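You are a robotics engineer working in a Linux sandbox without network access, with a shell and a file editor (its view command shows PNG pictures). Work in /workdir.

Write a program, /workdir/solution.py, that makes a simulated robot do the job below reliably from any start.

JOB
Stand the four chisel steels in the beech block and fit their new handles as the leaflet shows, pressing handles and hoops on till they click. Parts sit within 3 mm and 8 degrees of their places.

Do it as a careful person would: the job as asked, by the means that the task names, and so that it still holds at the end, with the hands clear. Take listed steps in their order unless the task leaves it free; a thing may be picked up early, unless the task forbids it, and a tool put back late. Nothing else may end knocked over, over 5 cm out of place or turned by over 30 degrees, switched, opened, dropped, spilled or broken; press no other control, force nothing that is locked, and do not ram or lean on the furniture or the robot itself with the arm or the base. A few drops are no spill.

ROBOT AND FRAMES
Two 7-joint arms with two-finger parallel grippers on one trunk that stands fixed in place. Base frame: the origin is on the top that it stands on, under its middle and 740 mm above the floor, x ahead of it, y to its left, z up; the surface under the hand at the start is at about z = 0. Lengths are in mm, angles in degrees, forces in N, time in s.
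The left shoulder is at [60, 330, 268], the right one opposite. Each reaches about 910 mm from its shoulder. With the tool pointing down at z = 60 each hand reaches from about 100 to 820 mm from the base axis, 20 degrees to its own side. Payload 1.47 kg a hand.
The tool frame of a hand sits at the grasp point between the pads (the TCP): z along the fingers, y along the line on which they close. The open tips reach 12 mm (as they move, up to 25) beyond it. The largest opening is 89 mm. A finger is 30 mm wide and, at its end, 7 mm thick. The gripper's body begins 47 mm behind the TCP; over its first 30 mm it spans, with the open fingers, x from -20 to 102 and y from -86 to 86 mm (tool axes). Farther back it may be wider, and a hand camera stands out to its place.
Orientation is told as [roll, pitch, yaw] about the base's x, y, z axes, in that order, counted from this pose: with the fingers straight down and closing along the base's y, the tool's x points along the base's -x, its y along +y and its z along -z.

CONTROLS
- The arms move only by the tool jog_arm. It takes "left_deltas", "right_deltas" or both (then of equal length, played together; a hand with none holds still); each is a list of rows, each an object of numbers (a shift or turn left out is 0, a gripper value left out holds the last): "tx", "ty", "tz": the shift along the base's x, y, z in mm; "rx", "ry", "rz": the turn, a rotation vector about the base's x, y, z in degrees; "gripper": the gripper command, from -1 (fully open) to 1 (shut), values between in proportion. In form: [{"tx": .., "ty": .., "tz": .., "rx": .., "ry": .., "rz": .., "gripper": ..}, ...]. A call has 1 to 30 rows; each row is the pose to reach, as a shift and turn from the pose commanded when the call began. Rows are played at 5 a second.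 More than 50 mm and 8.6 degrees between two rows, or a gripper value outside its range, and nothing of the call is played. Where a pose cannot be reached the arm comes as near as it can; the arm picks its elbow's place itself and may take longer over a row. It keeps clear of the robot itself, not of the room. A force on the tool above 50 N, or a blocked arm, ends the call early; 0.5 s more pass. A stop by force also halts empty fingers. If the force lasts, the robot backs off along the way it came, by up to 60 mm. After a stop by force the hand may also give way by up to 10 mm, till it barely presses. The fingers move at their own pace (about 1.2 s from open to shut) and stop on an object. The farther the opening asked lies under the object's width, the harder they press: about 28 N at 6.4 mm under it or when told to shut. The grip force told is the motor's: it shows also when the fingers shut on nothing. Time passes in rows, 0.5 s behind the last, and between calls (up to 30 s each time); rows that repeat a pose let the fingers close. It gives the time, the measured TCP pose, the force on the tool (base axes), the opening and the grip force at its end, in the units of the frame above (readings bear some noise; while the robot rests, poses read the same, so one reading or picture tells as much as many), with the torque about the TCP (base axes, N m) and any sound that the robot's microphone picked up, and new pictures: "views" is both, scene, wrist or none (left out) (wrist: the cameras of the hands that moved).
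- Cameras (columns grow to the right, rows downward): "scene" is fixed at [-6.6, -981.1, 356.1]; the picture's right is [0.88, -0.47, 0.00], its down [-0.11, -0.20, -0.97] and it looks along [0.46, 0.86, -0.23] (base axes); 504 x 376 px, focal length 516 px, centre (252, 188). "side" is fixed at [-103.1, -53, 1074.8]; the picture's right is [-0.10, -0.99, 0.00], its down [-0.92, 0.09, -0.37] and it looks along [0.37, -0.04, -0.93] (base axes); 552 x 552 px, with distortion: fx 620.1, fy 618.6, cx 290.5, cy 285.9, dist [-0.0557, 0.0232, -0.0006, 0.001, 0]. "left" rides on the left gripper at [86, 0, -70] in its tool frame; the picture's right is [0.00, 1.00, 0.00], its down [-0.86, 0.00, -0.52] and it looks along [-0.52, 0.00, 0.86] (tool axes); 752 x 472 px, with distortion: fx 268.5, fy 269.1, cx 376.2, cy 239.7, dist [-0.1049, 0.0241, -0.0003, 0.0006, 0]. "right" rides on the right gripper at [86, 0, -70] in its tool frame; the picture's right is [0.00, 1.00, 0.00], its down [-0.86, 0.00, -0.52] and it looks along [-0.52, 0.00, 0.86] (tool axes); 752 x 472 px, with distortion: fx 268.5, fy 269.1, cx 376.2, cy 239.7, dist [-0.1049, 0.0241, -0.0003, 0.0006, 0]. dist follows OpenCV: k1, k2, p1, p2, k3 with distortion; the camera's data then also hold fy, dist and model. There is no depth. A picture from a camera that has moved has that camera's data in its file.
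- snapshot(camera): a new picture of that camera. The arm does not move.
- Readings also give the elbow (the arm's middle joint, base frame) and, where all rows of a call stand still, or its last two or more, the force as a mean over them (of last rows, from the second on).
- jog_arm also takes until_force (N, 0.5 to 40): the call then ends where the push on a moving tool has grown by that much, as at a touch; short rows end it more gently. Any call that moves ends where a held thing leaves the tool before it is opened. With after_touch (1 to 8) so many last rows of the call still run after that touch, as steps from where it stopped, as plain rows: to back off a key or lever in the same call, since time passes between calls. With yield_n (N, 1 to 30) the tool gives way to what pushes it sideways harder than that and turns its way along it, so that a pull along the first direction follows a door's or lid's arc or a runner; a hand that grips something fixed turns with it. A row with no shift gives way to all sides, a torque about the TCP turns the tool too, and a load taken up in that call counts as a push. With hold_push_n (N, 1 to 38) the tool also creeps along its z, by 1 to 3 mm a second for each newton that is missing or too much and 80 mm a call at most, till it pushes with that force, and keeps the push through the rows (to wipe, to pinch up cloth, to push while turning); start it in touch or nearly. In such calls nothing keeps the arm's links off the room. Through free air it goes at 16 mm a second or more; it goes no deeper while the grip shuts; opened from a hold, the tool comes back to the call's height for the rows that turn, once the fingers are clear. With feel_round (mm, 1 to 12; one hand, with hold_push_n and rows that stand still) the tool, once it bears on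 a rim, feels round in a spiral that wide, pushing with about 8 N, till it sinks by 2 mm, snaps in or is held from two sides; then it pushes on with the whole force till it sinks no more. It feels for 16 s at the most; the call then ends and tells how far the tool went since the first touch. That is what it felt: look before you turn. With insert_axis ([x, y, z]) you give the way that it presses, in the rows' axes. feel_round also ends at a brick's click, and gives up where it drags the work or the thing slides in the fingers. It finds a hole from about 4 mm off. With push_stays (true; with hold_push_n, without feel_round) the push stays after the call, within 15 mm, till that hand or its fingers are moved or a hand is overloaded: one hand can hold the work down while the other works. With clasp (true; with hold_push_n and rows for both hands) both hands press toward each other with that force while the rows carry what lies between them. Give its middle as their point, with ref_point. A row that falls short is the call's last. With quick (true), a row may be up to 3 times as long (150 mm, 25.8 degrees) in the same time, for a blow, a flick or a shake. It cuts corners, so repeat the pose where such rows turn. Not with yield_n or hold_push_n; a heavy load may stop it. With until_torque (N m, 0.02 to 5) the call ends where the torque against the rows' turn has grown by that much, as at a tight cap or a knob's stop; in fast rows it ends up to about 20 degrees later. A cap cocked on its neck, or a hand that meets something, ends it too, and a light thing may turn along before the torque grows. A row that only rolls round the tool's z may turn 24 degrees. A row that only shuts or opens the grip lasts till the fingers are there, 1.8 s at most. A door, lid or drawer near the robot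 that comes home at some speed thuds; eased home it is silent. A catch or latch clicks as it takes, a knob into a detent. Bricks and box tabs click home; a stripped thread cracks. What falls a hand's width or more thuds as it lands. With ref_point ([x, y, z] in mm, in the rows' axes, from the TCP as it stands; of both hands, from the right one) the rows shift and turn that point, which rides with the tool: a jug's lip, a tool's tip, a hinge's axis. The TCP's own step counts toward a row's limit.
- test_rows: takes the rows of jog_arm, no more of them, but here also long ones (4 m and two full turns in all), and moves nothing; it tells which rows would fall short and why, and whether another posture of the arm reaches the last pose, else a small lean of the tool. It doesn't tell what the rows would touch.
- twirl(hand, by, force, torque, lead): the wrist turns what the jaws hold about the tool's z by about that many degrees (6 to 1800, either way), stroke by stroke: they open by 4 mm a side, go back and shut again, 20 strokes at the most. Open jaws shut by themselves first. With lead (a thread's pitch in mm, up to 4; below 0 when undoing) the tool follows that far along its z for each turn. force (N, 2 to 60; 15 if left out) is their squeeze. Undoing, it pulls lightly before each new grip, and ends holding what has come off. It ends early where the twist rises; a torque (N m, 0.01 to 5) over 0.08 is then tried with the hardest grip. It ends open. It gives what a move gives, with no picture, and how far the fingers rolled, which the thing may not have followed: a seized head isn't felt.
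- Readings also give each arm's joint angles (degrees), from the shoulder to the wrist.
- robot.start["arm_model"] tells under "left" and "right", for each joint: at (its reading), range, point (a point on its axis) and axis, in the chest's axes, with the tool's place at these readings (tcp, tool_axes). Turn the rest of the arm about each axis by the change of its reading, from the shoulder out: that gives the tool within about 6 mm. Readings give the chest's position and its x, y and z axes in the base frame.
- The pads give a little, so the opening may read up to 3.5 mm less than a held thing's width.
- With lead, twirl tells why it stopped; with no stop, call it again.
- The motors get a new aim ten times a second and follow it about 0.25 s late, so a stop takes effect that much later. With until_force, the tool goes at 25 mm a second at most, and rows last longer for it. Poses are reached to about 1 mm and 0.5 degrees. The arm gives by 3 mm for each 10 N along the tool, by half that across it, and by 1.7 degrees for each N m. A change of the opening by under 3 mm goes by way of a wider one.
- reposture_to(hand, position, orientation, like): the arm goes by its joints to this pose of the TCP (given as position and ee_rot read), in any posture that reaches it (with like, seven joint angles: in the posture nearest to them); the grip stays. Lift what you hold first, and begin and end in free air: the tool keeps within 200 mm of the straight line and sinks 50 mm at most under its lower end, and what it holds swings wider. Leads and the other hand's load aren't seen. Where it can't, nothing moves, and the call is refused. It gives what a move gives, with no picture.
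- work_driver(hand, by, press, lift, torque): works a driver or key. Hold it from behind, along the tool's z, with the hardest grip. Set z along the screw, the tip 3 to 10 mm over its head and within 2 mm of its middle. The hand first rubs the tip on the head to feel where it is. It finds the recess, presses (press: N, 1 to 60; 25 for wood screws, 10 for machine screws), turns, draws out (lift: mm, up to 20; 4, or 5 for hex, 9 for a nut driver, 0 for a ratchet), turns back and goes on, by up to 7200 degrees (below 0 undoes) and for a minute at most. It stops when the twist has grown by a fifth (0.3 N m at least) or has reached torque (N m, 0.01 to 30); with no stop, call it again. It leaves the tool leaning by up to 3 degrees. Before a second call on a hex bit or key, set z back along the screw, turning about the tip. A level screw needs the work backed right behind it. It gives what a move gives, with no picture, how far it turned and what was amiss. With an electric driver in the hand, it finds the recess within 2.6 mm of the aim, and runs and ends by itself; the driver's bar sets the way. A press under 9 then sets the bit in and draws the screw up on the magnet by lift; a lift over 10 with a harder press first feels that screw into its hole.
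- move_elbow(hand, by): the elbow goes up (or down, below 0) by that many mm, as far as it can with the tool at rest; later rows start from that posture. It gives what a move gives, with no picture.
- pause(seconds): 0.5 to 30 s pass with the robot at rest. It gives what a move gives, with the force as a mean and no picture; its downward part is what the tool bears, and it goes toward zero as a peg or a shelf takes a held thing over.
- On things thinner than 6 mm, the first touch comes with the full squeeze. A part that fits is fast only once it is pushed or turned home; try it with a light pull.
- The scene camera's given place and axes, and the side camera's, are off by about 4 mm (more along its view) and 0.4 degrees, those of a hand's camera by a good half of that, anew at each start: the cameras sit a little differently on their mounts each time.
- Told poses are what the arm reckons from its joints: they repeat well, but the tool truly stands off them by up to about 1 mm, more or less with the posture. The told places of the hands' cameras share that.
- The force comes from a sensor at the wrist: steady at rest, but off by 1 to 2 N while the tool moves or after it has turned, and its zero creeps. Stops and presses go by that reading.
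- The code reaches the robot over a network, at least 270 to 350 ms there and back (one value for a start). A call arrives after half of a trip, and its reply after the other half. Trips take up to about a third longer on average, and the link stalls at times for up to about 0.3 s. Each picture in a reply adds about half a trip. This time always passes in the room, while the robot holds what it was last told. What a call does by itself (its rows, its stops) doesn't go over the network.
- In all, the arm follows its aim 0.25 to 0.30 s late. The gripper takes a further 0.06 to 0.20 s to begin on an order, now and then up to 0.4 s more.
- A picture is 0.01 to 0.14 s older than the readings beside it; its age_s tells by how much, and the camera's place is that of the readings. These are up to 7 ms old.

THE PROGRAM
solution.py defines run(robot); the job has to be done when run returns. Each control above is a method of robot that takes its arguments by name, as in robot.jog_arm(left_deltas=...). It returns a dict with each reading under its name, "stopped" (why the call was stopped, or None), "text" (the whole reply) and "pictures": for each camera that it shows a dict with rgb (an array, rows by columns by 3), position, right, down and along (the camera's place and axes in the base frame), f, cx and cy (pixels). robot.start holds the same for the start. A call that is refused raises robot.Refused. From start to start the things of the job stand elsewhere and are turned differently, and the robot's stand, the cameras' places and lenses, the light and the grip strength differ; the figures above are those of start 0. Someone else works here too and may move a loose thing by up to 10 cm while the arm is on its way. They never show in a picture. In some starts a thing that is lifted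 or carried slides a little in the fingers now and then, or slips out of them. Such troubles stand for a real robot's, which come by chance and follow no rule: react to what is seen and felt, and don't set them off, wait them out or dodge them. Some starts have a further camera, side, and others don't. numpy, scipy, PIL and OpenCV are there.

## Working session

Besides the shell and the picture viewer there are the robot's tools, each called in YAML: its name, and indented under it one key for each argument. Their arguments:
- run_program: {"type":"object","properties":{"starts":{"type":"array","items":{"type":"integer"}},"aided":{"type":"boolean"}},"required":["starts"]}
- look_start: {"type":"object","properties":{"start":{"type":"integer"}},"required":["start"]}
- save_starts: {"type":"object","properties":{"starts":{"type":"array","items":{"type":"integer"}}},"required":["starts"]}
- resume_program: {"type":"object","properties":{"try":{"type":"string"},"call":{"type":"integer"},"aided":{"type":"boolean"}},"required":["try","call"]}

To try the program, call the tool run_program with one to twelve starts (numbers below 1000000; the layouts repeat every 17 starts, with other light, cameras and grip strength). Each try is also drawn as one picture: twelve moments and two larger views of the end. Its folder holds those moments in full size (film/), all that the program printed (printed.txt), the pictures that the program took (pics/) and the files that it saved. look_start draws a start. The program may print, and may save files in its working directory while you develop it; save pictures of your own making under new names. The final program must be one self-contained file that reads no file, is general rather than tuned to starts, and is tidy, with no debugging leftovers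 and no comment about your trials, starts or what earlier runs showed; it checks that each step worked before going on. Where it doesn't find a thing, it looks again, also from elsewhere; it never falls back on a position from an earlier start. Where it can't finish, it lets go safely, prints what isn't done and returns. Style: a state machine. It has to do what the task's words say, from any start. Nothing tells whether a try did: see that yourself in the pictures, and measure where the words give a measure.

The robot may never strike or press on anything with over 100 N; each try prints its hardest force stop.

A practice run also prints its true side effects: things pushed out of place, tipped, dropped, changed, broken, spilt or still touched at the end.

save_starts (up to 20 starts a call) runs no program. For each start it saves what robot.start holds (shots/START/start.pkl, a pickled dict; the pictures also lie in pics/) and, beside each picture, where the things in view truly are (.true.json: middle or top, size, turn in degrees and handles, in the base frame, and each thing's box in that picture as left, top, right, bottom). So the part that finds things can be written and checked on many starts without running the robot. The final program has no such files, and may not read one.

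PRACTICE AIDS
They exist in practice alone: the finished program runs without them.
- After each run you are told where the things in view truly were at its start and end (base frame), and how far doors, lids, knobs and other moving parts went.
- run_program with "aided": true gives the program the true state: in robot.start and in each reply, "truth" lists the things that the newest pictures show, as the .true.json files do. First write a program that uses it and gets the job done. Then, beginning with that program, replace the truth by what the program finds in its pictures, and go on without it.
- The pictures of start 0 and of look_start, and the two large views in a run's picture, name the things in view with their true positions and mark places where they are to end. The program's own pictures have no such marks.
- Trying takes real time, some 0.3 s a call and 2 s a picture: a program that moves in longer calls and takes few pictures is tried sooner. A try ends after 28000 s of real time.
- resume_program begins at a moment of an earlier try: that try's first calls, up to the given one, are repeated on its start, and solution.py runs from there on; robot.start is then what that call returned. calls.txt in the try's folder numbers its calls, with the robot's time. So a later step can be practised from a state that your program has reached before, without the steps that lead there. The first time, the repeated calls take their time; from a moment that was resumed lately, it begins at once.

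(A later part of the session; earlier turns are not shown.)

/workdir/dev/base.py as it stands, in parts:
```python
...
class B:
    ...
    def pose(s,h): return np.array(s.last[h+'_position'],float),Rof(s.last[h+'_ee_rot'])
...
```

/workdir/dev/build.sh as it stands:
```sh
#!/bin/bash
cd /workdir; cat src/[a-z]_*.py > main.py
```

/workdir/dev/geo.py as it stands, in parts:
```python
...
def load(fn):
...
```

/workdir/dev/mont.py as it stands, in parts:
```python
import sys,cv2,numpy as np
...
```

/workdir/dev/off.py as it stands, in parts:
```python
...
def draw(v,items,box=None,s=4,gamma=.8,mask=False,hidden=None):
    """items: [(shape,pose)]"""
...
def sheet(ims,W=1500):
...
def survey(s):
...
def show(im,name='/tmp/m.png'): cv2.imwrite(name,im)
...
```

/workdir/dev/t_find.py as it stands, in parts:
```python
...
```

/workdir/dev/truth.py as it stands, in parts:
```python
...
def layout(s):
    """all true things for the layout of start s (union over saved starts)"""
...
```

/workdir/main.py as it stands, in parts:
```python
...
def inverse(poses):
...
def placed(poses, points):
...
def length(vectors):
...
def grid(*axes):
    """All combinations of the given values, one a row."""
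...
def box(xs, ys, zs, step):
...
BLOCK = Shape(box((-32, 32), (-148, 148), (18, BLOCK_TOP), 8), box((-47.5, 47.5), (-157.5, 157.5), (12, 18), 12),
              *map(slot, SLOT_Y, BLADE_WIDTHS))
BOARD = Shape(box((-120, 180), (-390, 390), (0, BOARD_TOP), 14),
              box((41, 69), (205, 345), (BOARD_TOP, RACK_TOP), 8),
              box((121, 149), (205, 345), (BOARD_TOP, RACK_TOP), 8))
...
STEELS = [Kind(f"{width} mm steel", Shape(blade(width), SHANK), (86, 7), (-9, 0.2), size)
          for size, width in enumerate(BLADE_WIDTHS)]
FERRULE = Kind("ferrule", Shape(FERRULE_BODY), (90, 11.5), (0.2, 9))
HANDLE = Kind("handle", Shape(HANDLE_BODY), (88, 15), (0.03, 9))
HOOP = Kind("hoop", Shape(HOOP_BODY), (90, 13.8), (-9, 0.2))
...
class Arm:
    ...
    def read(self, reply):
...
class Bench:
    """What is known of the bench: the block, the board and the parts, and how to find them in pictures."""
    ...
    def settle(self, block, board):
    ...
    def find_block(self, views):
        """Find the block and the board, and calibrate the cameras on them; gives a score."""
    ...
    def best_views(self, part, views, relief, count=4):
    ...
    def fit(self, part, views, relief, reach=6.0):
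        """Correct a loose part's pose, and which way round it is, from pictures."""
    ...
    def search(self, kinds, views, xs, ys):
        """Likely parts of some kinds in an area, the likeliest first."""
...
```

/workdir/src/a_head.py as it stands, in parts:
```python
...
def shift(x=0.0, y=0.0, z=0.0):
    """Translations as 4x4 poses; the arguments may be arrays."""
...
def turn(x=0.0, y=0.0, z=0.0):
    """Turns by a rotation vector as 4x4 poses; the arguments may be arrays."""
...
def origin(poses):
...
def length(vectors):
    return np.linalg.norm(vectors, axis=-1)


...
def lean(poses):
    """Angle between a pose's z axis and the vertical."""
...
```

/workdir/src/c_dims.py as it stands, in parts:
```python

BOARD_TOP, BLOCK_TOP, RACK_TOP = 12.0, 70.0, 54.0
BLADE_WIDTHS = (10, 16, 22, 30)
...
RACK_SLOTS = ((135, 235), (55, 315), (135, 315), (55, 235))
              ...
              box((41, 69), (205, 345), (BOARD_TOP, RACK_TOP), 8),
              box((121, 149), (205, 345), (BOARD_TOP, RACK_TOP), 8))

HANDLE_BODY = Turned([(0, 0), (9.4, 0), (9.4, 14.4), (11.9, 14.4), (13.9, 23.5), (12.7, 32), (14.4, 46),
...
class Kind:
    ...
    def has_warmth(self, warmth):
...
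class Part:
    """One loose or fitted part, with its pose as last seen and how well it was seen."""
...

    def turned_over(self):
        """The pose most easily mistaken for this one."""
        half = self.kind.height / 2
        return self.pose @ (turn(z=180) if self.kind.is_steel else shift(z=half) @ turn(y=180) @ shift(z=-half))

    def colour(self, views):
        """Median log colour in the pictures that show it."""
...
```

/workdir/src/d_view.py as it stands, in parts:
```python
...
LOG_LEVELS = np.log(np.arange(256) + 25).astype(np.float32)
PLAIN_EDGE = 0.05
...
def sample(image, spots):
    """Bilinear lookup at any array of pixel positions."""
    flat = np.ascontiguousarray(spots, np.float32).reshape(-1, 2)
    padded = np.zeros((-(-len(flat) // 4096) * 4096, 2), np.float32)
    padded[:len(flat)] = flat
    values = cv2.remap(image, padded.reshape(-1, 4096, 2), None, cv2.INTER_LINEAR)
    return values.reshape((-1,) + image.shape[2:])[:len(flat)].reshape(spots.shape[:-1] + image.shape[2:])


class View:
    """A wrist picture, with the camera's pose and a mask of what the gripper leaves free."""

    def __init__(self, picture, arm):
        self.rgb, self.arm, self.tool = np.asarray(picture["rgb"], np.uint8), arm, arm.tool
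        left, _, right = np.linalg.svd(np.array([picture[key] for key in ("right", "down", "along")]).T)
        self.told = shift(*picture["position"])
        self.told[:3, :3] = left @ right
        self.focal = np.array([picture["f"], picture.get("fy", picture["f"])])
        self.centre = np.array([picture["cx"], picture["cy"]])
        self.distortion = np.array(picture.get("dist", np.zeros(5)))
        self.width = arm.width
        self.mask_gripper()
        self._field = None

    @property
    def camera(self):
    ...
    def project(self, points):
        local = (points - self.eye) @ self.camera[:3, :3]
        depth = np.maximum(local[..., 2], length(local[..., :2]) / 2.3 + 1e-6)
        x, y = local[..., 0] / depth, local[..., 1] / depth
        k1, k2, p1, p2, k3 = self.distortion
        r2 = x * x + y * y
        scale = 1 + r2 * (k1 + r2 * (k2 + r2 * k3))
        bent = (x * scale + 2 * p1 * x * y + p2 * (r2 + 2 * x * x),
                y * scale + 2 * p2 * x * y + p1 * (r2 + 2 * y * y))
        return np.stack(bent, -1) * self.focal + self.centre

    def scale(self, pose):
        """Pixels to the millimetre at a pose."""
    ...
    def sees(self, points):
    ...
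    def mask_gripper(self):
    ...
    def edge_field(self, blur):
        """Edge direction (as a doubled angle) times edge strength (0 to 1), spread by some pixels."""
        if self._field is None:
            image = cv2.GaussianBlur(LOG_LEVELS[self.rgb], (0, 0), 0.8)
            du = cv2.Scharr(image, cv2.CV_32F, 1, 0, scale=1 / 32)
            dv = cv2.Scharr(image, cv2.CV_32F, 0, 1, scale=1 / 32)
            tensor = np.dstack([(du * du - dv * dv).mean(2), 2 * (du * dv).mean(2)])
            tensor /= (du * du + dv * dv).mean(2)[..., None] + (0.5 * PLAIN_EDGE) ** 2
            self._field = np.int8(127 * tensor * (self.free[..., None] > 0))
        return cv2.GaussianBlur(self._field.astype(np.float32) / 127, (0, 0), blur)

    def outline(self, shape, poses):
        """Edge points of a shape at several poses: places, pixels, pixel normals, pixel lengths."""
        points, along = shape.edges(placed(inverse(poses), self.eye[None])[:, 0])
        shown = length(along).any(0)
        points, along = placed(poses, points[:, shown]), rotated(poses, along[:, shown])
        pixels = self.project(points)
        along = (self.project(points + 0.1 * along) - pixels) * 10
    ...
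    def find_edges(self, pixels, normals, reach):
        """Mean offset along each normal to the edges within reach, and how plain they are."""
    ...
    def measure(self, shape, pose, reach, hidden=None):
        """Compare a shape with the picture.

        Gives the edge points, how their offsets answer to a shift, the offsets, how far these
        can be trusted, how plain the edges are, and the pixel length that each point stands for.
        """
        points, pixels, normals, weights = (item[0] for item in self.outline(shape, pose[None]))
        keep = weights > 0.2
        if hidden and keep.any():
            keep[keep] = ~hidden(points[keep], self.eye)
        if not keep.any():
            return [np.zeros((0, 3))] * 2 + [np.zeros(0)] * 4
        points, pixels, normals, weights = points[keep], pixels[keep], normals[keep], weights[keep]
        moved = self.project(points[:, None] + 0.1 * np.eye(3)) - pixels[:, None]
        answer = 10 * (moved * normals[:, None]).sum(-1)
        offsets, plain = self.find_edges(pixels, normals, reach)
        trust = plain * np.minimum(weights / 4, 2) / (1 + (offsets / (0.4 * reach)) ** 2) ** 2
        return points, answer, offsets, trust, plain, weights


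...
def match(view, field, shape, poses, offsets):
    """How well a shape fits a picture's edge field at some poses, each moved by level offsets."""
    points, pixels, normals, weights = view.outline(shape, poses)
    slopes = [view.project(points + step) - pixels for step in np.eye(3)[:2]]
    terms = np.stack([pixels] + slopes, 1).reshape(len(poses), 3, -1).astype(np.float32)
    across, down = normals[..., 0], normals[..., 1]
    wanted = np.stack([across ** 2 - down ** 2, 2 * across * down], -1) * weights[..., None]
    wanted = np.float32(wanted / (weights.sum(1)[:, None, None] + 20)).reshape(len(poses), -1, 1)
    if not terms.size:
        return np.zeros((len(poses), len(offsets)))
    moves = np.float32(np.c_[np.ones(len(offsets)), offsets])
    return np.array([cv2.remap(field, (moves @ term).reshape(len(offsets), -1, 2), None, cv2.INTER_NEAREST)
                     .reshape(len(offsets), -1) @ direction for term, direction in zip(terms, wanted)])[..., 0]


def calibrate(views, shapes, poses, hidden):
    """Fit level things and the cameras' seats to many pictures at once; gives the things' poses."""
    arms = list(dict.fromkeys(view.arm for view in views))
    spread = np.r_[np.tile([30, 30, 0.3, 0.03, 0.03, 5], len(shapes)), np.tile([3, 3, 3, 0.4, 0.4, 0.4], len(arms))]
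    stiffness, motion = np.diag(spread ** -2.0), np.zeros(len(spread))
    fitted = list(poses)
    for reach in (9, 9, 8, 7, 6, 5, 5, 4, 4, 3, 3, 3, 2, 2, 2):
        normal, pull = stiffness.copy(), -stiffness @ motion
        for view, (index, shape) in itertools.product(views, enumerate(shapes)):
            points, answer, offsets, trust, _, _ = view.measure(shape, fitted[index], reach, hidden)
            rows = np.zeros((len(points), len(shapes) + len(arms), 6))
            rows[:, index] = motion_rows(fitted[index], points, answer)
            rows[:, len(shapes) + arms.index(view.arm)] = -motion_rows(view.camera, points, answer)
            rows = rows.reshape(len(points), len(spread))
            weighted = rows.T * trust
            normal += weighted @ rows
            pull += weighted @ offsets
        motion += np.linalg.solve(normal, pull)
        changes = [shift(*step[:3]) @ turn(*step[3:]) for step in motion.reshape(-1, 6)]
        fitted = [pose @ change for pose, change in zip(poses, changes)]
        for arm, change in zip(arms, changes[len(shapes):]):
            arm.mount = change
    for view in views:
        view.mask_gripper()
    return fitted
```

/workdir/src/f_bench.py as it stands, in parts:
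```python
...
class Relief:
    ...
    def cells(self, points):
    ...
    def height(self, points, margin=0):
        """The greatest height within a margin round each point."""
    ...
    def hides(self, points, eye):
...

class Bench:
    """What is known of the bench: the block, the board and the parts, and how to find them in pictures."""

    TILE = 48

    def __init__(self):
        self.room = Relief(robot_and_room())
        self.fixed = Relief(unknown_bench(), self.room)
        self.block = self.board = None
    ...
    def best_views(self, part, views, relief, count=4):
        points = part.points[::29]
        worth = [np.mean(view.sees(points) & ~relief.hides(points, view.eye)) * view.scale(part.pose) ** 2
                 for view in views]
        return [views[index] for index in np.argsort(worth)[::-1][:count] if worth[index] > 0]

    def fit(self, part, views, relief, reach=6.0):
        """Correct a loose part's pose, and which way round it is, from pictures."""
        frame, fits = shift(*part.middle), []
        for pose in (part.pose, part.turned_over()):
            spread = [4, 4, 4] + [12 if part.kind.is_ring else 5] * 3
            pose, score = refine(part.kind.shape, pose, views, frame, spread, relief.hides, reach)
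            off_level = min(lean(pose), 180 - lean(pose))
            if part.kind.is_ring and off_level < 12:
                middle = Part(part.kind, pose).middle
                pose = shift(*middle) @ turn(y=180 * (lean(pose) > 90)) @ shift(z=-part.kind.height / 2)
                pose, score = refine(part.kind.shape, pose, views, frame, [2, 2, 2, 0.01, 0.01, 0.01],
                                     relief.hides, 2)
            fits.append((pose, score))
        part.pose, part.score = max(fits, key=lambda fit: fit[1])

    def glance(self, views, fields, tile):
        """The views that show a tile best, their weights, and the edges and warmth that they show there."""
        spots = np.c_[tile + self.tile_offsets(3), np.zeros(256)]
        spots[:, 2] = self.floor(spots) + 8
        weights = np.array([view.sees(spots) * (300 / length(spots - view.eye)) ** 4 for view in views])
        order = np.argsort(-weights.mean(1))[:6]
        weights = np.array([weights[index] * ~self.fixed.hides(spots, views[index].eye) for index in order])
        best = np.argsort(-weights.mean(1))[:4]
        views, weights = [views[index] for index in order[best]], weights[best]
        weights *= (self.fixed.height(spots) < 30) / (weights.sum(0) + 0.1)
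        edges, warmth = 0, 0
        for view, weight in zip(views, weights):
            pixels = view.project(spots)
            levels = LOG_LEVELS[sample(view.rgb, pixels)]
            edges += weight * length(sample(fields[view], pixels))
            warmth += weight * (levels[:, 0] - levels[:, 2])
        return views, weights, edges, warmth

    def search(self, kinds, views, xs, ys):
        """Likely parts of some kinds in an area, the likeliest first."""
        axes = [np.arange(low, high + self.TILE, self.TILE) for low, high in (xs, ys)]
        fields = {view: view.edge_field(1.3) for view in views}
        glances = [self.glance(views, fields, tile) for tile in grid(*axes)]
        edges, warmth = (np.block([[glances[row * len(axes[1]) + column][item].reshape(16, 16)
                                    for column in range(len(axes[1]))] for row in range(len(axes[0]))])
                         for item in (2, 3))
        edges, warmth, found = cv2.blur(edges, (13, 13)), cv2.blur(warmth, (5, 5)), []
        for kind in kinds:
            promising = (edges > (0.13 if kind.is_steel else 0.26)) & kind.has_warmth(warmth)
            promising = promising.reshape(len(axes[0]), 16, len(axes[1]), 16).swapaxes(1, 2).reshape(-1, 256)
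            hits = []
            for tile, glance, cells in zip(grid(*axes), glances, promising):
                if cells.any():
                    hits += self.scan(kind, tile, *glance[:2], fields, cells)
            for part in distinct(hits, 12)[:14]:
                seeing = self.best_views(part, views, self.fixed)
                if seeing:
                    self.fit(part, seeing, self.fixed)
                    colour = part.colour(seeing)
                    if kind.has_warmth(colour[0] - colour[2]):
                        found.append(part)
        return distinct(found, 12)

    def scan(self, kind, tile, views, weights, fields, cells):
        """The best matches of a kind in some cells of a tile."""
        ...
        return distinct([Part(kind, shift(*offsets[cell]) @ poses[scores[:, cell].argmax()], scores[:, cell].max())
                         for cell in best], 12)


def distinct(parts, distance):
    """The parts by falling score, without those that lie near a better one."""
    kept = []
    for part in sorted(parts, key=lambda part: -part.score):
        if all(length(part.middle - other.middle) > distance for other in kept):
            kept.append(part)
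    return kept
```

```bash
cd /workdir; python3 - <<'E'
s=open('/workdir/src/d_view.py').read()
s=s.replace('''        self.mask_gripper()
        self._field = None
''','''        self.mask_gripper()
        self.unexplained = np.ones(self.free.shape, np.uint8)
''')
s=s.replace('''        if self._field is None:
            image = cv2.GaussianBlur(LOG_LEVELS[self.rgb], (0, 0), 0.8)
            du = cv2.Scharr(image, cv2.CV_32F, 1, 0, scale=1 / 32)
            dv = cv2.Scharr(image, cv2.CV_32F, 0, 1, scale=1 / 32)
            tensor = np.dstack([(du * du - dv * dv).mean(2), 2 * (du * dv).mean(2)])
            tensor /= (du * du + dv * dv).mean(2)[..., None] + (0.5 * PLAIN_EDGE) ** 2
            self._field = np.int8(127 * tensor * (self.free[..., None] > 0))
        return cv2.GaussianBlur(self._field.astype(np.float32) / 127, (0, 0), blur)
''','''        image = cv2.GaussianBlur(LOG_LEVELS[self.rgb], (0, 0), 0.8)
        du = cv2.Scharr(image, cv2.CV_32F, 1, 0, scale=1 / 32)
        dv = cv2.Scharr(image, cv2.CV_32F, 0, 1, scale=1 / 32)
        tensor = np.dstack([(du * du - dv * dv).mean(2), 2 * (du * dv).mean(2)])
        tensor /= (du * du + dv * dv).mean(2)[..., None] + (0.5 * PLAIN_EDGE) ** 2
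        return cv2.GaussianBlur(tensor * ((self.free > 0) & (self.unexplained > 0))[..., None], (0, 0), blur)

    def explain(self, shape, pose, hidden):
        """Keep the edges of a known thing from counting toward any other."""
        points, pixels, normals, weights = (item[0] for item in self.outline(shape, pose[None]))
        half = normals[:, ::-1] * (1, -1) * weights[:, None] / 2
        strokes = np.stack([pixels - half, pixels + half], 1)[(weights > 0) & ~hidden(points, self.eye)]
        cv2.polylines(self.unexplained, list(np.round(strokes).astype(np.int32)), False, 0, 3)
''')
s=s.replace('''        offsets, plain = self.find_edges(pixels, normals, reach)
''','''        offsets, plain = self.find_edges(pixels, normals, reach)
        plain = plain * sample(self.unexplained, pixels + offsets[:, None] * normals)
''')
open('/workdir/src/d_view.py','w').write(s)
s=open('/workdir/src/f_bench.py').read()
s=s.replace('''        fields = {view: view.edge_field(1.3) for view in views}
''','''        for view in views:
            view.explain(BLOCK, self.block, self.fixed.hides)
            view.explain(BOARD, self.board, self.fixed.hides)
        fields = {view: view.edge_field(1.6) for view in views}
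''')
s=s.replace('''            hits = []
''','''            if not kind.is_ring:
                promising &= (grid(range(16), range(16)) % 2 == 0).all(1)
            hits = []
''')
s=s.replace('''                    if kind.has_warmth(colour[0] - colour[2]):
''','''                    if kind.has_warmth(colour[0] - colour[2]) and self.could_rest(part):
''')
s=s.replace('''    def glance(self''','''    def could_rest(self, part):
        """Whether a part lies on the bench, neither in the air nor deep in something."""
        gaps = part.points[:, 2] - self.fixed.height(part.points)
        return gaps.min() < 6 and np.mean(gaps < -5) < 0.15

    def glance(self''')
s=s.replace("for part in distinct(hits, 12)[:14]:","for part in distinct(filter(self.could_rest, distinct(hits, 12)), 12)[:12]:")
s=s.replace('''    kept = []
    for part in sorted(parts, key=lambda part: -part.score):
        if all(length(part.middle - other.middle) > distance for other in kept):
            kept.append(part)
    return kept''','''    parts = sorted(parts, key=lambda part: -part.score)
    middles, kept = np.array([part.middle for part in parts]), []
    for index, middle in enumerate(middles):
        if (length(middles[kept] - middle) > distance).all():
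            kept.append(index)
    return [parts[index] for index in kept]''')
open('/workdir/src/f_bench.py','w').write(s)
E
bash dev/build.sh; cd dev; python3 -m cProfile -s cumtime t_find.py 36 | head -40 | cut -c1-150
```

```text
36 20.1s
    ferr 0.78* 0.76* 0.72* 0.71* 0.37@400,569 0.35@313,555
    hoop 0.86* 0.80* 0.52* 0.46@533,119 0.34@517,132 0.29@518,147 MISS[208.0, -340.0, 14.0]
    hand 0.73* 0.68* 0.68* 0.62* 0.37@217,596 0.36@458,-434
    broa 0.45* 0.38@494,278 0.37@541,96
         6390588 function calls (6370152 primitive calls) in 23.598 seconds

   Ordered by: cumulative time

   ncalls  tottime  percall  cumtime  percall filename:lineno(function)
    383/1    0.003    0.000   23.599   23.599 {built-in method builtins.exec}
        1    0.004    0.004   23.599   23.599 t_find.py:1(<module>)
        1    0.008    0.008   20.098   20.098 main.py:825(search)
     1704    1.099    0.001   11.752    0.007 main.py:506(match)
      455    0.105    0.000   11.545    0.025 main.py:855(scan)
     7576    0.835    0.000    8.297    0.001 main.py:425(outline)
     5844    0.293    0.000    6.161    0.001 main.py:457(measure)
      111    0.059    0.001    6.006    0.054 main.py:488(refine)
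    33269    3.111    0.000    5.907    0.000 main.py:381(project)
       48    0.003    0.000    5.784    0.120 main.py:787(fit)
   109557    0.102    0.000    4.131    0.000 main.py:59(length)
   109849    1.407    0.000    4.017    0.000 _linalg.py:2623(norm)
   237511    3.644    0.000    3.644    0.000 {method 'reduce' of 'numpy.ufunc' objects}
     7576    0.342    0.000    2.787    0.000 main.py:216(edges)
        1    0.002    0.002    2.646    2.646 main.py:766(find_block)
   143904    2.563    0.000    2.563    0.000 {remap}
     5736    1.038    0.000    2.047    0.000 main.py:436(find_edges)
     8536    0.634    0.000    1.944    0.000 main.py:690(hides)
6386/4982    0.028    0.000    1.643    0.000 {built-in method builtins.sum}
     6726    0.912    0.000    1.466    0.000 main.py:140(edges)
      350    0.070    0.000    1.450    0.004 main.py:807(glance)
       56    0.003    0.000    1.248    0.022 __init__.py:1(<module>)
      312    0.001    0.000    1.109    0.004 main.py:773(<genexpr>)
    10919    0.213    0.000    1.024    0.000 main.py:678(height)
     6308    0.286    0.000    0.978    0.000 main.py:188(edges)
    29085    0.148    0.000    0.919    0.000 main.py:349(sample)
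      464    0.156    0.000    0.846    0.002 main.py:869(distinct)
    10923    0.479    0.000    0.829    0.000 main.py:674(cells)
       28    0.171    0.006    0.794    0.028 main.py:409(edge_field)
        1    0.010    0.010    0.756    0.756 main.py:521(calibrate)
```

```bash
cd /workdir; python3 - <<'E'
s=open('/workdir/src/a_head.py').read()
s=s.replace("    return np.linalg.norm(vectors, axis=-1)","    return np.sqrt(np.einsum(\"...i,...i\", vectors, vectors))")
open('/workdir/src/a_head.py','w').write(s)
s=open('/workdir/src/d_view.py').read()
s=s.replace('''        local = (points - self.eye) @ self.camera[:3, :3]
        depth = np.maximum(local[..., 2], length(local[..., :2]) / 2.3 + 1e-6)
        x, y = local[..., 0] / depth, local[..., 1] / depth
''','''        camera = self.camera
        x, y, depth = camera[:3, :3].T @ points.reshape(-1, 3).T - (origin(camera) @ camera[:3, :3])[:, None]
        depth = np.maximum(depth, np.sqrt(x * x + y * y) / 2.3 + 1e-6)
        x, y = x / depth, y / depth
''').replace('''        return np.stack(bent, -1) * self.focal + self.centre''','''        pixels = np.array(bent) * self.focal[:, None] + self.centre[:, None]
        return pixels.T.reshape(points.shape[:-1] + (2,))''')
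s=s.replace('''    padded = np.zeros((-(-len(flat) // 4096) * 4096, 2), np.float32)
    padded[:len(flat)] = flat
    values = cv2.remap(image, padded.reshape(-1, 4096, 2), None, cv2.INTER_LINEAR)''','''    padded = np.zeros((len(flat) // 256 + 1, 256, 2), np.float32)
    padded.reshape(-1, 2)[:len(flat)] = flat
    values = cv2.remap(image, padded, None, cv2.INTER_LINEAR)''')
open('/workdir/src/d_view.py','w').write(s)
E
bash dev/build.sh; cd dev; cat > t_miss.py <<'E'
from off import *
ims=[]
for s,c in((36,(208,-340,14)),(38,(252,-397,14)),(41,(208,-309,14)),(42,(216,-348,14))):
    arms,V=survey(s); B=Bench(); B.find_block(V); c=np.array(c,float)
    best=None
    for a in range(0,360,30):
        p=Part(HOOP,shift(*c)@turn(z=a)@turn(y=42)@shift(z=-6.3)); U=B.best_views(p,V,B.fixed); B.fit(p,U,B.fixed)
        if best is None or p.score>best.score: best=p
    print(best.middle,lean(best.pose),best.score,best.colour(U),B.could_rest(best),(best.points[:,2]-B.fixed.height(best.points)).min())
    ims+=[draw(v,[(HOOP.shape,best.pose)],s=7) for v in U]
    P=B.search([HOOP],V,(c[0]-30,c[0]+10),(c[1]-30,c[1]+10)); print([(p.middle,round(p.score,2)) for p in P])
show(sheet(ims))
E
python3 t_miss.py
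```

```text
[ 208.78 -340.4    12.92] 44.0177022515996 0.6238406182178665 [4.76 4.82 4.89] True -1.5036734805356602
[(array([ 208.82, -340.47,   12.64]), np.float64(0.51)), (array([ 206.01, -354.61,   14.46]), np.float64(0.2)), (array([ 190.16, -346.95,   14.17]), np.float64(0.17)), (array([ 210.15, -358.8 ,   27.38]), np.float64(0.15))]
[ 252.11 -397.43   13.02] 44.269075424275734 0.6376722727896706 [4.83 4.84 4.82] True -1.1177387699790682
[(array([ 252.14, -397.48,   13.26]), np.float64(0.49)), (array([ 200.9 , -368.32,   13.18]), np.float64(0.22)), (array([ 238.06, -356.95,   23.47]), np.float64(0.2)), (array([ 260.85, -407.84,   12.83]), np.float64(0.2)), (array([ 234.43, -380.78,   25.41]), np.float64(0.19)), (array([ 255.4 , -390.35,   25.68]), np.float64(0.18)), (array([ 211.53, -359.13,   12.94]), np.float64(0.16)), (array([ 270.45, -402.36,   26.5 ]), np.float64(0.16)), (array([ 231.42, -405.87,   13.76]), np.float64(0.14)), (array([ 273.63, -405.96,   14.34]), np.float64(0.11))]
[ 207.46 -308.95   13.45] 42.60581391855185 0.6666786750780503 [4.85 4.88 4.87] True -1.612346361165116
[(array([ 207.45, -309.04,   13.34]), np.float64(0.54)), (array([ 217.48, -301.75,   12.71]), np.float64(0.16)), (array([ 210.99, -322.41,   23.33]), np.float64(0.13)), (array([ 189.43, -315.55,   11.09]), np.float64(0.13))]
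[ 215.91 -347.93   13.65] 40.16703179546399 0.6990894217488046 [4.65 4.65 4.62] True -0.052610677250671145
[(array([ 216.86, -358.15,   13.77]), np.float64(0.32)), (array([ 211.27, -343.58,   12.65]), np.float64(0.24)), (array([ 229.76, -354.52,   14.79]), np.float64(0.19)), (array([ 232.71, -366.42,   13.33]), np.float64(0.1))]
```

View /tmp/m.png

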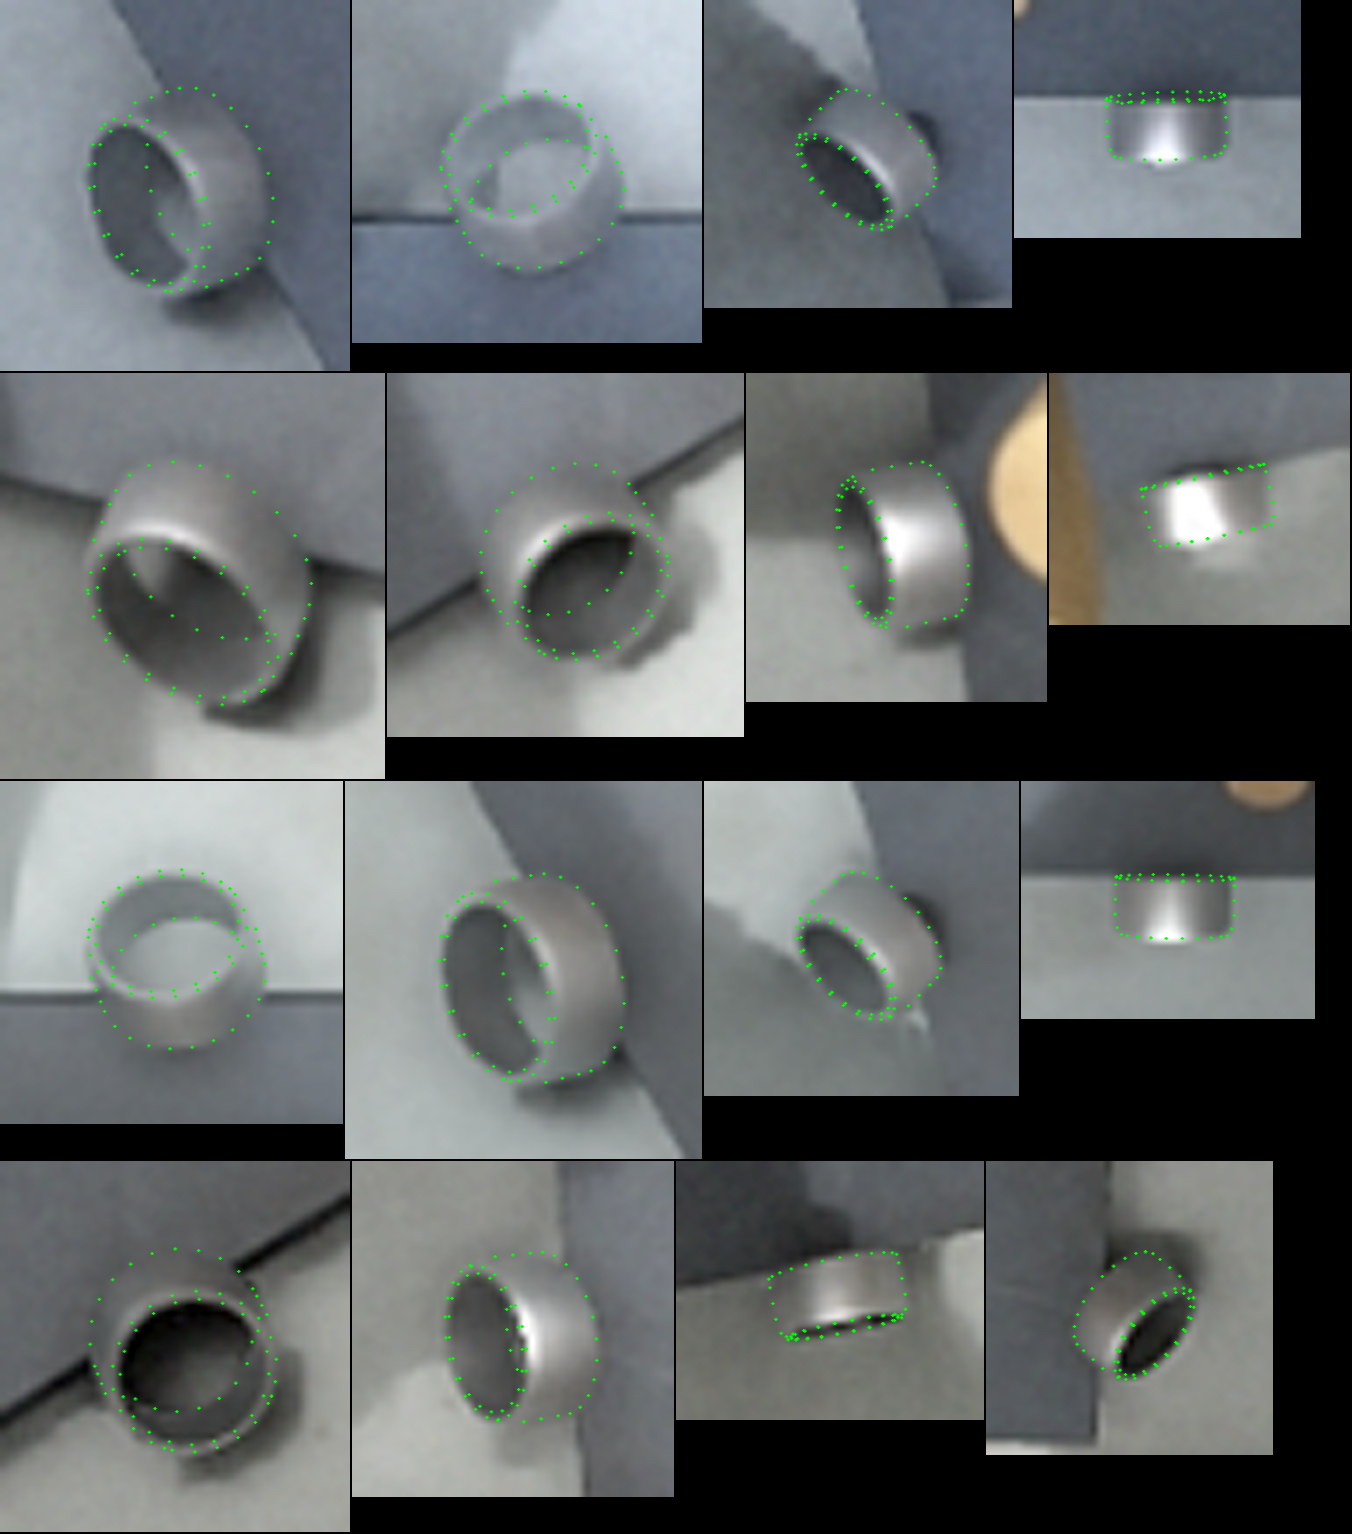

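```bash
cd /workdir; python3 - <<'E'
s=open('/workdir/src/d_view.py').read()
s=s.replace('''        plain = plain * sample(self.unexplained, pixels + offsets[:, None] * normals)
''','''        unexplained = sample(self.unexplained, pixels + offsets[:, None] * normals)
        plain, weights = plain * unexplained, weights * (0.4 + 0.6 * unexplained)
''')
open('/workdir/src/d_view.py','w').write(s)
E
bash dev/build.sh; cd dev; cat > t_find2.py <<'E'
from off import *
# coarse diagnostics
orig=M.distinct
for s in map(int,sys.argv[1:]):
    arms,V=survey(s); B=Bench(); B.find_block(V); L=layout(s); t=time.time()
    tried=[]; B.best_views=lambda part,*a:(tried.append(part),[])[1]
    blur=cv2.blur; maps=[]
    M.cv2.blur=lambda *a:(maps.append(blur(*a)),maps[-1])[1]
    B.search([FERRULE,HOOP,HANDLE,STEELS[3]],V,(0,620),(-576,576)); M.cv2.blur=blur
    out=[]
    for kind,nm in((FERRULE,'ferrule'),(HOOP,'hoop'),(HANDLE,'handle'),(STEELS[3],'broadest')):
        P=[p for p in tried if p.kind is kind]
        for x in [x for x in L if nm in x['name']]:
            i,j=((np.array(x['centre'][:2])-(0,-576)+22.5)/3).round().astype(int)
            r=[k for k,p in enumerate(P) if length(p.middle-x['centre'])<9]
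            if not r or r[0]>(5 if nm!='broadest' else 1) or maps[0][i,j]<(.3 if nm!='broadest' else .16): out.append('%s t%d e%.2f r%s s%s last%.2f'%(nm[:3],x['tilt'],maps[0][i,j],r[:1],['%.2f'%P[k].score for k in r[:1]],P[-1].score))
    print(s,'%.1fs'%(time.time()-t),*out,sep=' | ')
E
(python3 t_find2.py 34 35 36 37 38 39 40 41 42 > /tmp/o1 & python3 t_find2.py 43 44 45 46 47 48 49 50 > /tmp/o2; wait); cat /tmp/o1 /tmp/o2
```

```text
34 | 10.5s | hoo t40 e0.39 r[] s[] last0.28 | han t0 e0.45 r[] s[] last0.26
35 | 9.7s
36 | 9.7s | hoo t42 e0.39 r[8] s['0.30'] last0.28 | hoo t43 e0.31 r[] s[] last0.28 | bro t78 e0.17 r[3] s['0.26'] last0.20
37 | 9.9s
38 | 10.4s | hoo t43 e0.40 r[10] s['0.27'] last0.26 | han t0 e0.44 r[7] s['0.25'] last0.22
39 | 10.7s
40 | 10.3s | bro t90 e0.15 r[0] s['0.33'] last0.22
41 | 9.5s | hoo t43 e0.32 r[] s[] last0.29
42 | 9.3s | hoo t39 e0.32 r[] s[] last0.32
43 | 9.1s
44 | 10.6s | bro t86 e0.21 r[] s[] last0.21
45 | 9.8s
46 | 8.9s | hoo t33 e0.32 r[8] s['0.29'] last0.26
47 | 10.1s | hoo t40 e0.33 r[9] s['0.28'] last0.28
48 | 10.3s | han t0 e0.42 r[] s[] last0.22 | han t0 e0.27 r[1] s['0.40'] last0.22 | bro t90 e0.14 r[0] s['0.37'] last0.24
49 | 10.7s | han t0 e0.35 r[9] s['0.29'] last0.22 | bro t89 e0.28 r[3] s['0.27'] last0.22
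50 | 10.1s | han t0 e0.40 r[7] s['0.24'] last0.21
```

```bash
cd /workdir; python3 - <<'E'
s=open('/workdir/src/f_bench.py').read()
a=s.index("    def search(self"); b=s.index("    def scan(self")
s=s[:a]+'''    def search(self, wanted, views, xs, ys):
        """Look for so many parts of each kind in an area, and add what is found."""
        axes = [np.arange(low, high + self.TILE, self.TILE) for low, high in (xs, ys)]
        known = [(BLOCK, self.block), (BOARD, self.board)] + [(part.kind.shape, part.pose) for part in self.parts]
        for view, (shape, pose) in itertools.product(views, known):
            view.explain(shape, pose, self.fixed.hides)
        fields = {view: view.edge_field(1.5) for view in views}
        glances = [self.glance(views, fields, tile) for tile in grid(*axes)]
        edges, warmth = (np.block([[glances[row * len(axes[1]) + column][item].reshape(16, 16)
                                    for column in range(len(axes[1]))] for row in range(len(axes[0]))])
                         for item in (2, 3))
        edges, warmth, found = cv2.blur(edges, (13, 13)), cv2.blur(warmth, (5, 5)), []
        for kind, count in wanted.items():
            promising = (edges > (0.11 if kind.is_steel else 0.2)) & kind.has_warmth(warmth)
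            promising = promising.reshape(len(axes[0]), 16, len(axes[1]), 16).swapaxes(1, 2).reshape(-1, 256)
            if kind.is_steel:
                promising &= grid(range(16), range(16)).sum(1) % 2 == 0
            fields = {view: view.edge_field(1.5) for view in views}
            hits = [hit for tile, glance, cells in zip(grid(*axes), glances, promising) if cells.any()
                    for hit in self.scan(kind, tile, *glance[:2], fields, cells)]
            for part in self.confirm(distinct(hits, 9), views, count):
                found.append(part)
                self.parts.append(part)
                for view in views:
                    view.explain(kind.shape, part.pose, self.fixed.hides)
        return found

    def confirm(self, hits, views, count):
        """Fit the likeliest hits closely, until there are enough good ones."""
        relief, good, tries = self.relief(), [], 0
        for part in hits:
            if tries == 36 or sum(other.score > SURE for other in good) >= count:
                break
            if self.could_rest(part, 8) and not any(part.meets(other) for other in self.parts + good
                                                    if other.score > SURE):
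                tries += 1
                seeing = self.best_views(part, views, relief)
                if seeing and self.fit(part, seeing, relief) > LIKELY and self.could_rest(part, 5):
                    colour = part.colour(seeing)
                    if part.kind.has_warmth(colour[0] - colour[2]):
                        good.append(part)
        kept = []
        for part in distinct(good, 9):
            if len(kept) < count and not any(part.meets(other) for other in self.parts + kept):
                kept.append(part)
        self.debug = getattr(self, "debug", []) + [(tries, good)]
        return kept

'''+s[b:]
s=s.replace('''    def could_rest(self, part):
        """Whether a part lies on the bench, neither in the air nor deep in something."""
        gaps = part.points[:, 2] - self.fixed.height(part.points)
        return gaps.min() < 6 and np.mean(gaps < -5) < 0.15''','''    def could_rest(self, part, slack):
        """Whether a part lies on the bench, neither in the air nor deep in something."""
        points = part.points[::5]
        gaps = points[:, 2] - self.fixed.height(points)
        return gaps.min() < slack and np.mean(gaps < -slack) < 0.15''')
s=s.replace('''        part.pose, part.score = max(fits, key=lambda fit: fit[1])
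''','''            if score < LIKELY - 0.15:
                break
        part.pose, part.score = max(fits, key=lambda fit: fit[1])
        return part.score
''')
s=s.replace("class Bench:","LIKELY, SURE = 0.38, 0.52\n\n\nclass Bench:")
s=s.replace("for cell in best], 12)","for cell in best], 9)").replace("[:40]","[:24]")
s=s.replace('''    def glance(self''','''    def find_racked(self, views):
        """Add the steels that stand in the racks."""
        for kind, (x, y) in zip(STEELS, RACK_SLOTS):
            part = Part(kind, self.board @ shift(x, y, RACK_FOOT))
            seeing = self.best_views(part, views, self.fixed)
            if seeing and self.fit(part, seeing, self.fixed, 3) > LIKELY:
                self.parts.append(part)
            self.debug2 = getattr(self, "debug2", []) + [round(part.score, 2)]

    def glance(self''')
open('/workdir/src/f_bench.py','w').write(s)
s=open('/workdir/src/c_dims.py').read()
s=s.replace("BOARD_TOP, BLOCK_TOP, RACK_TOP = 12.0, 70.0, 54.0","BOARD_TOP, BLOCK_TOP, RACK_TOP, RACK_FOOT = 12.0, 70.0, 54.0, 16.0")
s=s.replace('''    def turned_over(self):''','''    def meets(self, other):
        """Whether the two would take up the same room."""
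        if length(self.middle - other.middle) > (self.kind.height + other.kind.height) / 2 + 15:
            return False
        local = placed(inverse(other.pose), self.points[::5])
        inside = (length(local[:, :2]) < other.kind.radius - 2) & (local[:, 2] > 0) & (local[:, 2] < other.kind.height)
        return inside.mean() > 0.12 or length(self.middle - other.middle) < 12

    def turned_over(self):''')
s=s.replace('''              box((121, 149), (205, 345), (BOARD_TOP, RACK_TOP), 8))
''','''              box((121, 149), (205, 345), (BOARD_TOP, RACK_TOP), 8))
''')
open('/workdir/src/c_dims.py','w').write(s)
E
bash dev/build.sh; cd dev; cat > t_find.py <<'E'
from off import *
for s in map(int,sys.argv[1:]):
    arms,V=survey(s); B=Bench(); B.find_block(V); L=layout(s); t=time.time(); B.find_racked(V)
    P=B.search({HANDLE:4,FERRULE:4,STEELS[3]:1,HOOP:4},V,(0,620),(-576,576))
    line=[s,'%.0fs'%(time.time()-t),np.array(B.debug2)]
    for (kind,nm),(tries,good) in zip(((HANDLE,'handle'),(FERRULE,'ferrule'),(STEELS[3],'broadest'),(HOOP,'hoop')),B.debug):
        T=[x for x in L if nm in x['name']]; C=np.array([x['centre'] for x in T]); o=[]; hit=set(); lo=1
        for p in [p for p in P if p.kind is kind]:
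            d=length(C-p.middle); j=d.argmin()
            if d[j]<12:
                hit.add(j); lo=min(lo,p.score)
                if d[j]>3 or abs(lean(p.pose)-T[j]['tilt'])>4: o.append('(d%d %d/%d)'%(d[j],lean(p.pose),T[j]['tilt']))
            else: o.append('FALSE%.2f@%d,%d'%(p.score,*p.middle[:2]))
        fa=[p.score for p in good if length(C-p.middle).min()>12]
        line+=['|',nm[:3],tries,'%.2f'%lo,*(['f%.2f'%max(fa)] if fa else []),*o,*['MISS%s'%T[j]['centre'] for j in range(len(T)) if j not in hit]]
    print(*line); pickle.dump((B.block,B.board,[(p.kind.name,p.pose,p.score,p.colour(B.best_views(p,V,B.fixed))) for p in B.parts],{k:a.mount for k,a in arms.items()}),open(f'/workdir/dev/found{s}.pkl','wb'))
E
(python3 t_find.py 34 35 36 37 38 39 40 41 42 > /tmp/o1 & python3 t_find.py 43 44 45 46 47 48 49 50 > /tmp/o2; wait); cat /tmp/o1 /tmp/o2
```

```text
34 19s [0.49 0.52 0.49 0.1 ] | han 8 0.53 (d3 0/0) (d3 0/0) | fer 4 0.57 | bro 1 0.61 | hoo 36 0.69 f0.40 FALSE0.40@532,-113 MISS[523.0, -434.0, 14.0]
35 17s [0.66 0.67 0.69 0.23] | han 4 0.53 | fer 4 0.65 | bro 2 0.68 | hoo 4 0.72
36 22s [0.63 0.69 0.62 0.15] | han 4 0.65 | fer 4 0.72 | bro 36 0.51 f0.45 (d1 82/78) | hoo 22 0.60 f0.62 FALSE0.62@518,268 MISS[208.0, -340.0, 14.0]
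37 19s [0.68 0.7  0.65 0.12] | han 36 0.40 | fer 4 0.61 | bro 1 0.72 | hoo 4 0.58 (d2 0/180)
38 19s [0.65 0.64 0.65 0.17] | han 4 0.62 | fer 4 0.71 | bro 1 0.72 | hoo 20 0.55 f0.51
39 19s [0.59 0.59 0.59 0.15] | han 36 0.42 | fer 6 0.63 f0.54 FALSE0.54@642,-356 MISS[271.0, 305.0, 12.0] | bro 1 0.72 | hoo 6 0.56 (d0 179/0)
40 17s [0.7  0.69 0.67 0.15] | han 4 0.70 | fer 4 0.75 | bro 1 0.73 | hoo 4 0.73 (d0 0/180)
41 21s [0.63 0.61 0.61 0.12] | han 4 0.61 | fer 5 0.55 | bro 36 0.44 f0.39 (d3 92/90) | hoo 5 0.67 f0.52 FALSE0.52@538,-67 MISS[208.0, -309.0, 14.0]
42 19s [0.66 0.65 0.67 0.1 ] | han 4 0.72 | fer 4 0.74 | bro 1 0.62 | hoo 30 0.61 f0.49
43 16s [0.61 0.56 0.6  0.12] | han 4 0.61 | fer 21 0.48 | bro 1 0.62 | hoo 4 0.65
44 21s [0.47 0.59 0.57 0.09] | han 4 0.66 | fer 4 0.66 | bro 32 0.61 | hoo 4 0.67
45 17s [0.56 0.6  0.58 0.07] | han 4 0.60 | fer 4 0.59 | bro 1 0.62 | hoo 4 0.65
46 15s [0.63 0.65 0.66 0.07] | han 4 0.61 | fer 4 0.64 | bro 1 0.72 | hoo 7 0.77 f0.55 FALSE0.55@490,381 MISS[204.0, 29.0, 13.0]
47 18s [0.67 0.62 0.68 0.1 ] | han 4 0.60 | fer 5 0.61 | bro 1 0.64 | hoo 36 0.74 f0.49 FALSE0.49@536,136 MISS[223.0, -293.0, 14.0]
48 17s [0.62 0.61 0.55 0.15] | han 5 0.64 | fer 4 0.55 | bro 1 0.70 | hoo 4 0.64
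49 17s [0.7  0.68 0.7  0.12] | han 4 0.63 | fer 4 0.69 | bro 2 0.64 f0.39 | hoo 4 0.67
50 17s [0.63 0.63 0.65 0.14] | han 4 0.62 | fer 4 0.69 | bro 1 0.70 | hoo 4 0.62
```

```bash
cd /workdir; python3 - <<'E'
s=open('/workdir/src/d_view.py').read()
s=s.replace('''class View:
''','''def doubled(normals):
    """Directions as unit vectors at twice their angle, so that opposite ones agree."""
    across, down = normals[..., 0], normals[..., 1]
    return np.stack([across ** 2 - down ** 2, 2 * across * down], -1)


def balanced(normals, weights):
    """Weights that keep an outline's commonest direction from outvoting the others."""
    directions, total = doubled(normals), weights.sum(-1, keepdims=True) + 1e-9
    common = (weights[..., None] * directions).sum(-2) / total
    weights = weights * (1 - 0.9 * (directions * common[..., None, :]).sum(-1))
    return weights * total / (weights.sum(-1, keepdims=True) + 1e-9)


class View:
''')
s=s.replace('''    across, down = normals[..., 0], normals[..., 1]
    wanted = np.stack([across ** 2 - down ** 2, 2 * across * down], -1) * weights[..., None]
''','''    wanted = doubled(normals) * balanced(normals, weights)[..., None]
''')
s=s.replace('''        plain, weights = plain * unexplained, weights * (0.4 + 0.6 * unexplained)
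''','''        plain, weights = plain * unexplained, balanced(normals, weights) * (0.4 + 0.6 * unexplained)
''')
open('/workdir/src/d_view.py','w').write(s)
s=open('/workdir/src/f_bench.py').read()
s=s.replace('''        worth = [np.mean(view.sees(points) & ~relief.hides(points, view.eye)) * view.scale(part.pose) ** 2
                 for view in views]
''','''        shown = np.array([np.mean(view.sees(points) & ~relief.hides(points, view.eye)) for view in views])
        worth = shown * (shown > 0.3) * np.array([view.scale(part.pose) for view in views]) ** 2
''')
s=s.replace("if seeing and self.fit(part, seeing, relief) > LIKELY","if len(seeing) > 1 and self.fit(part, seeing, relief) > LIKELY")
s=s.replace("        return gaps.min() < slack and np.mean(gaps < -slack) < 0.15","        buried = np.mean(gaps < -slack) > 0.15 or part.middle[2] < self.fixed.height(part.middle, 6) - slack\n        return gaps.min() < slack and not buried")
open('/workdir/src/f_bench.py','w').write(s)
E
bash dev/build.sh; cd dev; (python3 t_find.py 34 35 36 37 38 39 40 41 42 > /tmp/o1 & python3 t_find.py 43 44 45 46 47 48 49 50 > /tmp/o2; wait); cat /tmp/o1 /tmp/o2
```

```text
34 19s [0.48 0.48 0.47 0.1 ] | han 4 0.55 (d3 0/0) | fer 4 0.57 | bro 1 0.58 | hoo 4 0.53 (d3 40/40)
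35 18s [0.64 0.63 0.64 0.2 ] | han 4 0.56 | fer 4 0.66 | bro 1 0.65 | hoo 4 0.72
36 22s [0.61 0.66 0.58 0.16] | han 4 0.58 | fer 4 0.72 | bro 36 0.49 (d1 82/78) | hoo 4 0.59
37 19s [0.65 0.67 0.63 0.12] | han 36 0.47 | fer 4 0.62 | bro 1 0.65 | hoo 4 0.58 (d2 0/180)
38 19s [0.61 0.61 0.61 0.17] | han 4 0.62 | fer 4 0.71 | bro 1 0.67 | hoo 4 0.55
39 23s [0.58 0.58 0.56 0.15] | han 36 0.39 | fer 36 0.63 f0.42 FALSE0.42@631,-351 MISS[271.0, 305.0, 12.0] | bro 1 0.67 | hoo 4 0.55 (d1 179/0)
40 20s [0.66 0.66 0.64 0.16] | han 4 0.68 | fer 4 0.76 | bro 1 0.69 | hoo 4 0.73 (d0 0/180)
41 20s [0.6  0.57 0.57 0.12] | han 4 0.60 | fer 4 0.57 | bro 36 0.39 (d3 92/90) | hoo 4 0.61
42 17s [0.62 0.64 0.62 0.09] | han 4 0.72 | fer 4 0.74 | bro 1 0.59 | hoo 6 0.59
43 18s [0.58 0.54 0.54 0.13] | han 4 0.61 | fer 25 0.49 | bro 3 0.56 f0.49 | hoo 4 0.65
44 20s [0.44 0.56 0.55 0.1 ] | han 4 0.65 | fer 4 0.67 | bro 9 0.58 | hoo 4 0.66
45 18s [0.53 0.57 0.54 0.06] | han 4 0.61 | fer 4 0.59 | bro 1 0.57 | hoo 4 0.65
46 16s [0.6  0.63 0.6  0.06] | han 4 0.62 | fer 4 0.65 | bro 1 0.68 | hoo 4 0.62
47 20s [0.63 0.58 0.65 0.11] | han 4 0.59 | fer 5 0.61 | bro 1 0.62 | hoo 36 0.52
48 19s [0.54 0.6  0.54 0.13] | han 4 0.63 | fer 4 0.55 | bro 1 0.65 | hoo 4 0.64
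49 19s [0.67 0.65 0.66 0.14] | han 4 0.62 | fer 4 0.70 | bro 1 0.64 | hoo 4 0.66
50 19s [0.6  0.63 0.61 0.12] | han 4 0.59 | fer 4 0.69 | bro 1 0.66 | hoo 4 0.62
```

```bash
cd /workdir/dev; cat >> off.py <<'E'
KINDS={k.name:k for k in STEELS+[FERRULE,HANDLE,HOOP]}
def known(s):
    arms,V=survey(s); B=Bench(); b,bo,parts,mounts=pickle.load(open(f'/workdir/dev/found{s}.pkl','rb'))
    for k in arms: arms[k].mount=mounts[k]
    for v in V: v.mask_gripper()
    B.settle(b,bo)
    for n,p,sc,col in parts: B.parts.append(Part(KINDS[n],p,sc)); B.parts[-1].colours=[col]
    return arms,V,B
E
cat > t_miss.py <<'E'
from off import *
ims=[]
for s,kind in((37,HANDLE),(39,HANDLE),(41,STEELS[3]),(43,FERRULE),(36,STEELS[3])):
    arms,V,B=known(s); p=min([p for p in B.parts if p.kind is kind],key=lambda p:p.score)
    U=B.best_views(p,V,B.relief([p])); ims+=[draw(v,[(kind.shape,p.pose)],s=5 if kind.is_ring else 2) for v in U]; print(s,p.middle,p.score,[v.name for v in U])
arms,V,B=known(39); c=np.array([271,305,12.]); best=None
for a in range(0,360,30):
    p=Part(FERRULE,shift(*c)@turn(z=a)@turn(y=90)@shift(z=-8)); U=B.best_views(p,V,B.fixed); B.fit(p,U,B.fixed)
    if best is None or p.score>best.score: best=p
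print(best.middle,best.score,best.colour(U)); ims+=[draw(v,[(FERRULE.shape,best.pose)],s=5) for v in U]
show(sheet(ims))
E
python3 t_miss.py
```

```text
37 [ 473.3  -370.8    68.24] 0.46647118816985184 ['026_right.png', '020_right.png', '025_right.png', '018_right.png']
39 [ 158.51 -127.13   16.39] 0.3934386539939005 ['023_right.png', '019_right.png', '025_right.png', '005_left.png']
41 [503.52 301.9   12.84] 0.38928102589054464 ['012_left.png', '011_left.png', '006_left.png', '004_left.png']
43 [397.06 537.01  19.5 ] 0.4923230600180348 ['011_left.png', '012_left.png', '018_left.png', '009_left.png']
36 [505.23 378.72  17.08] 0.4910159072381024 ['012_left.png', '006_left.png', '011_left.png', '005_left.png']
[270.16 304.37  11.52] 0.6226089208483414 [4.81 4.62 4.04]
```

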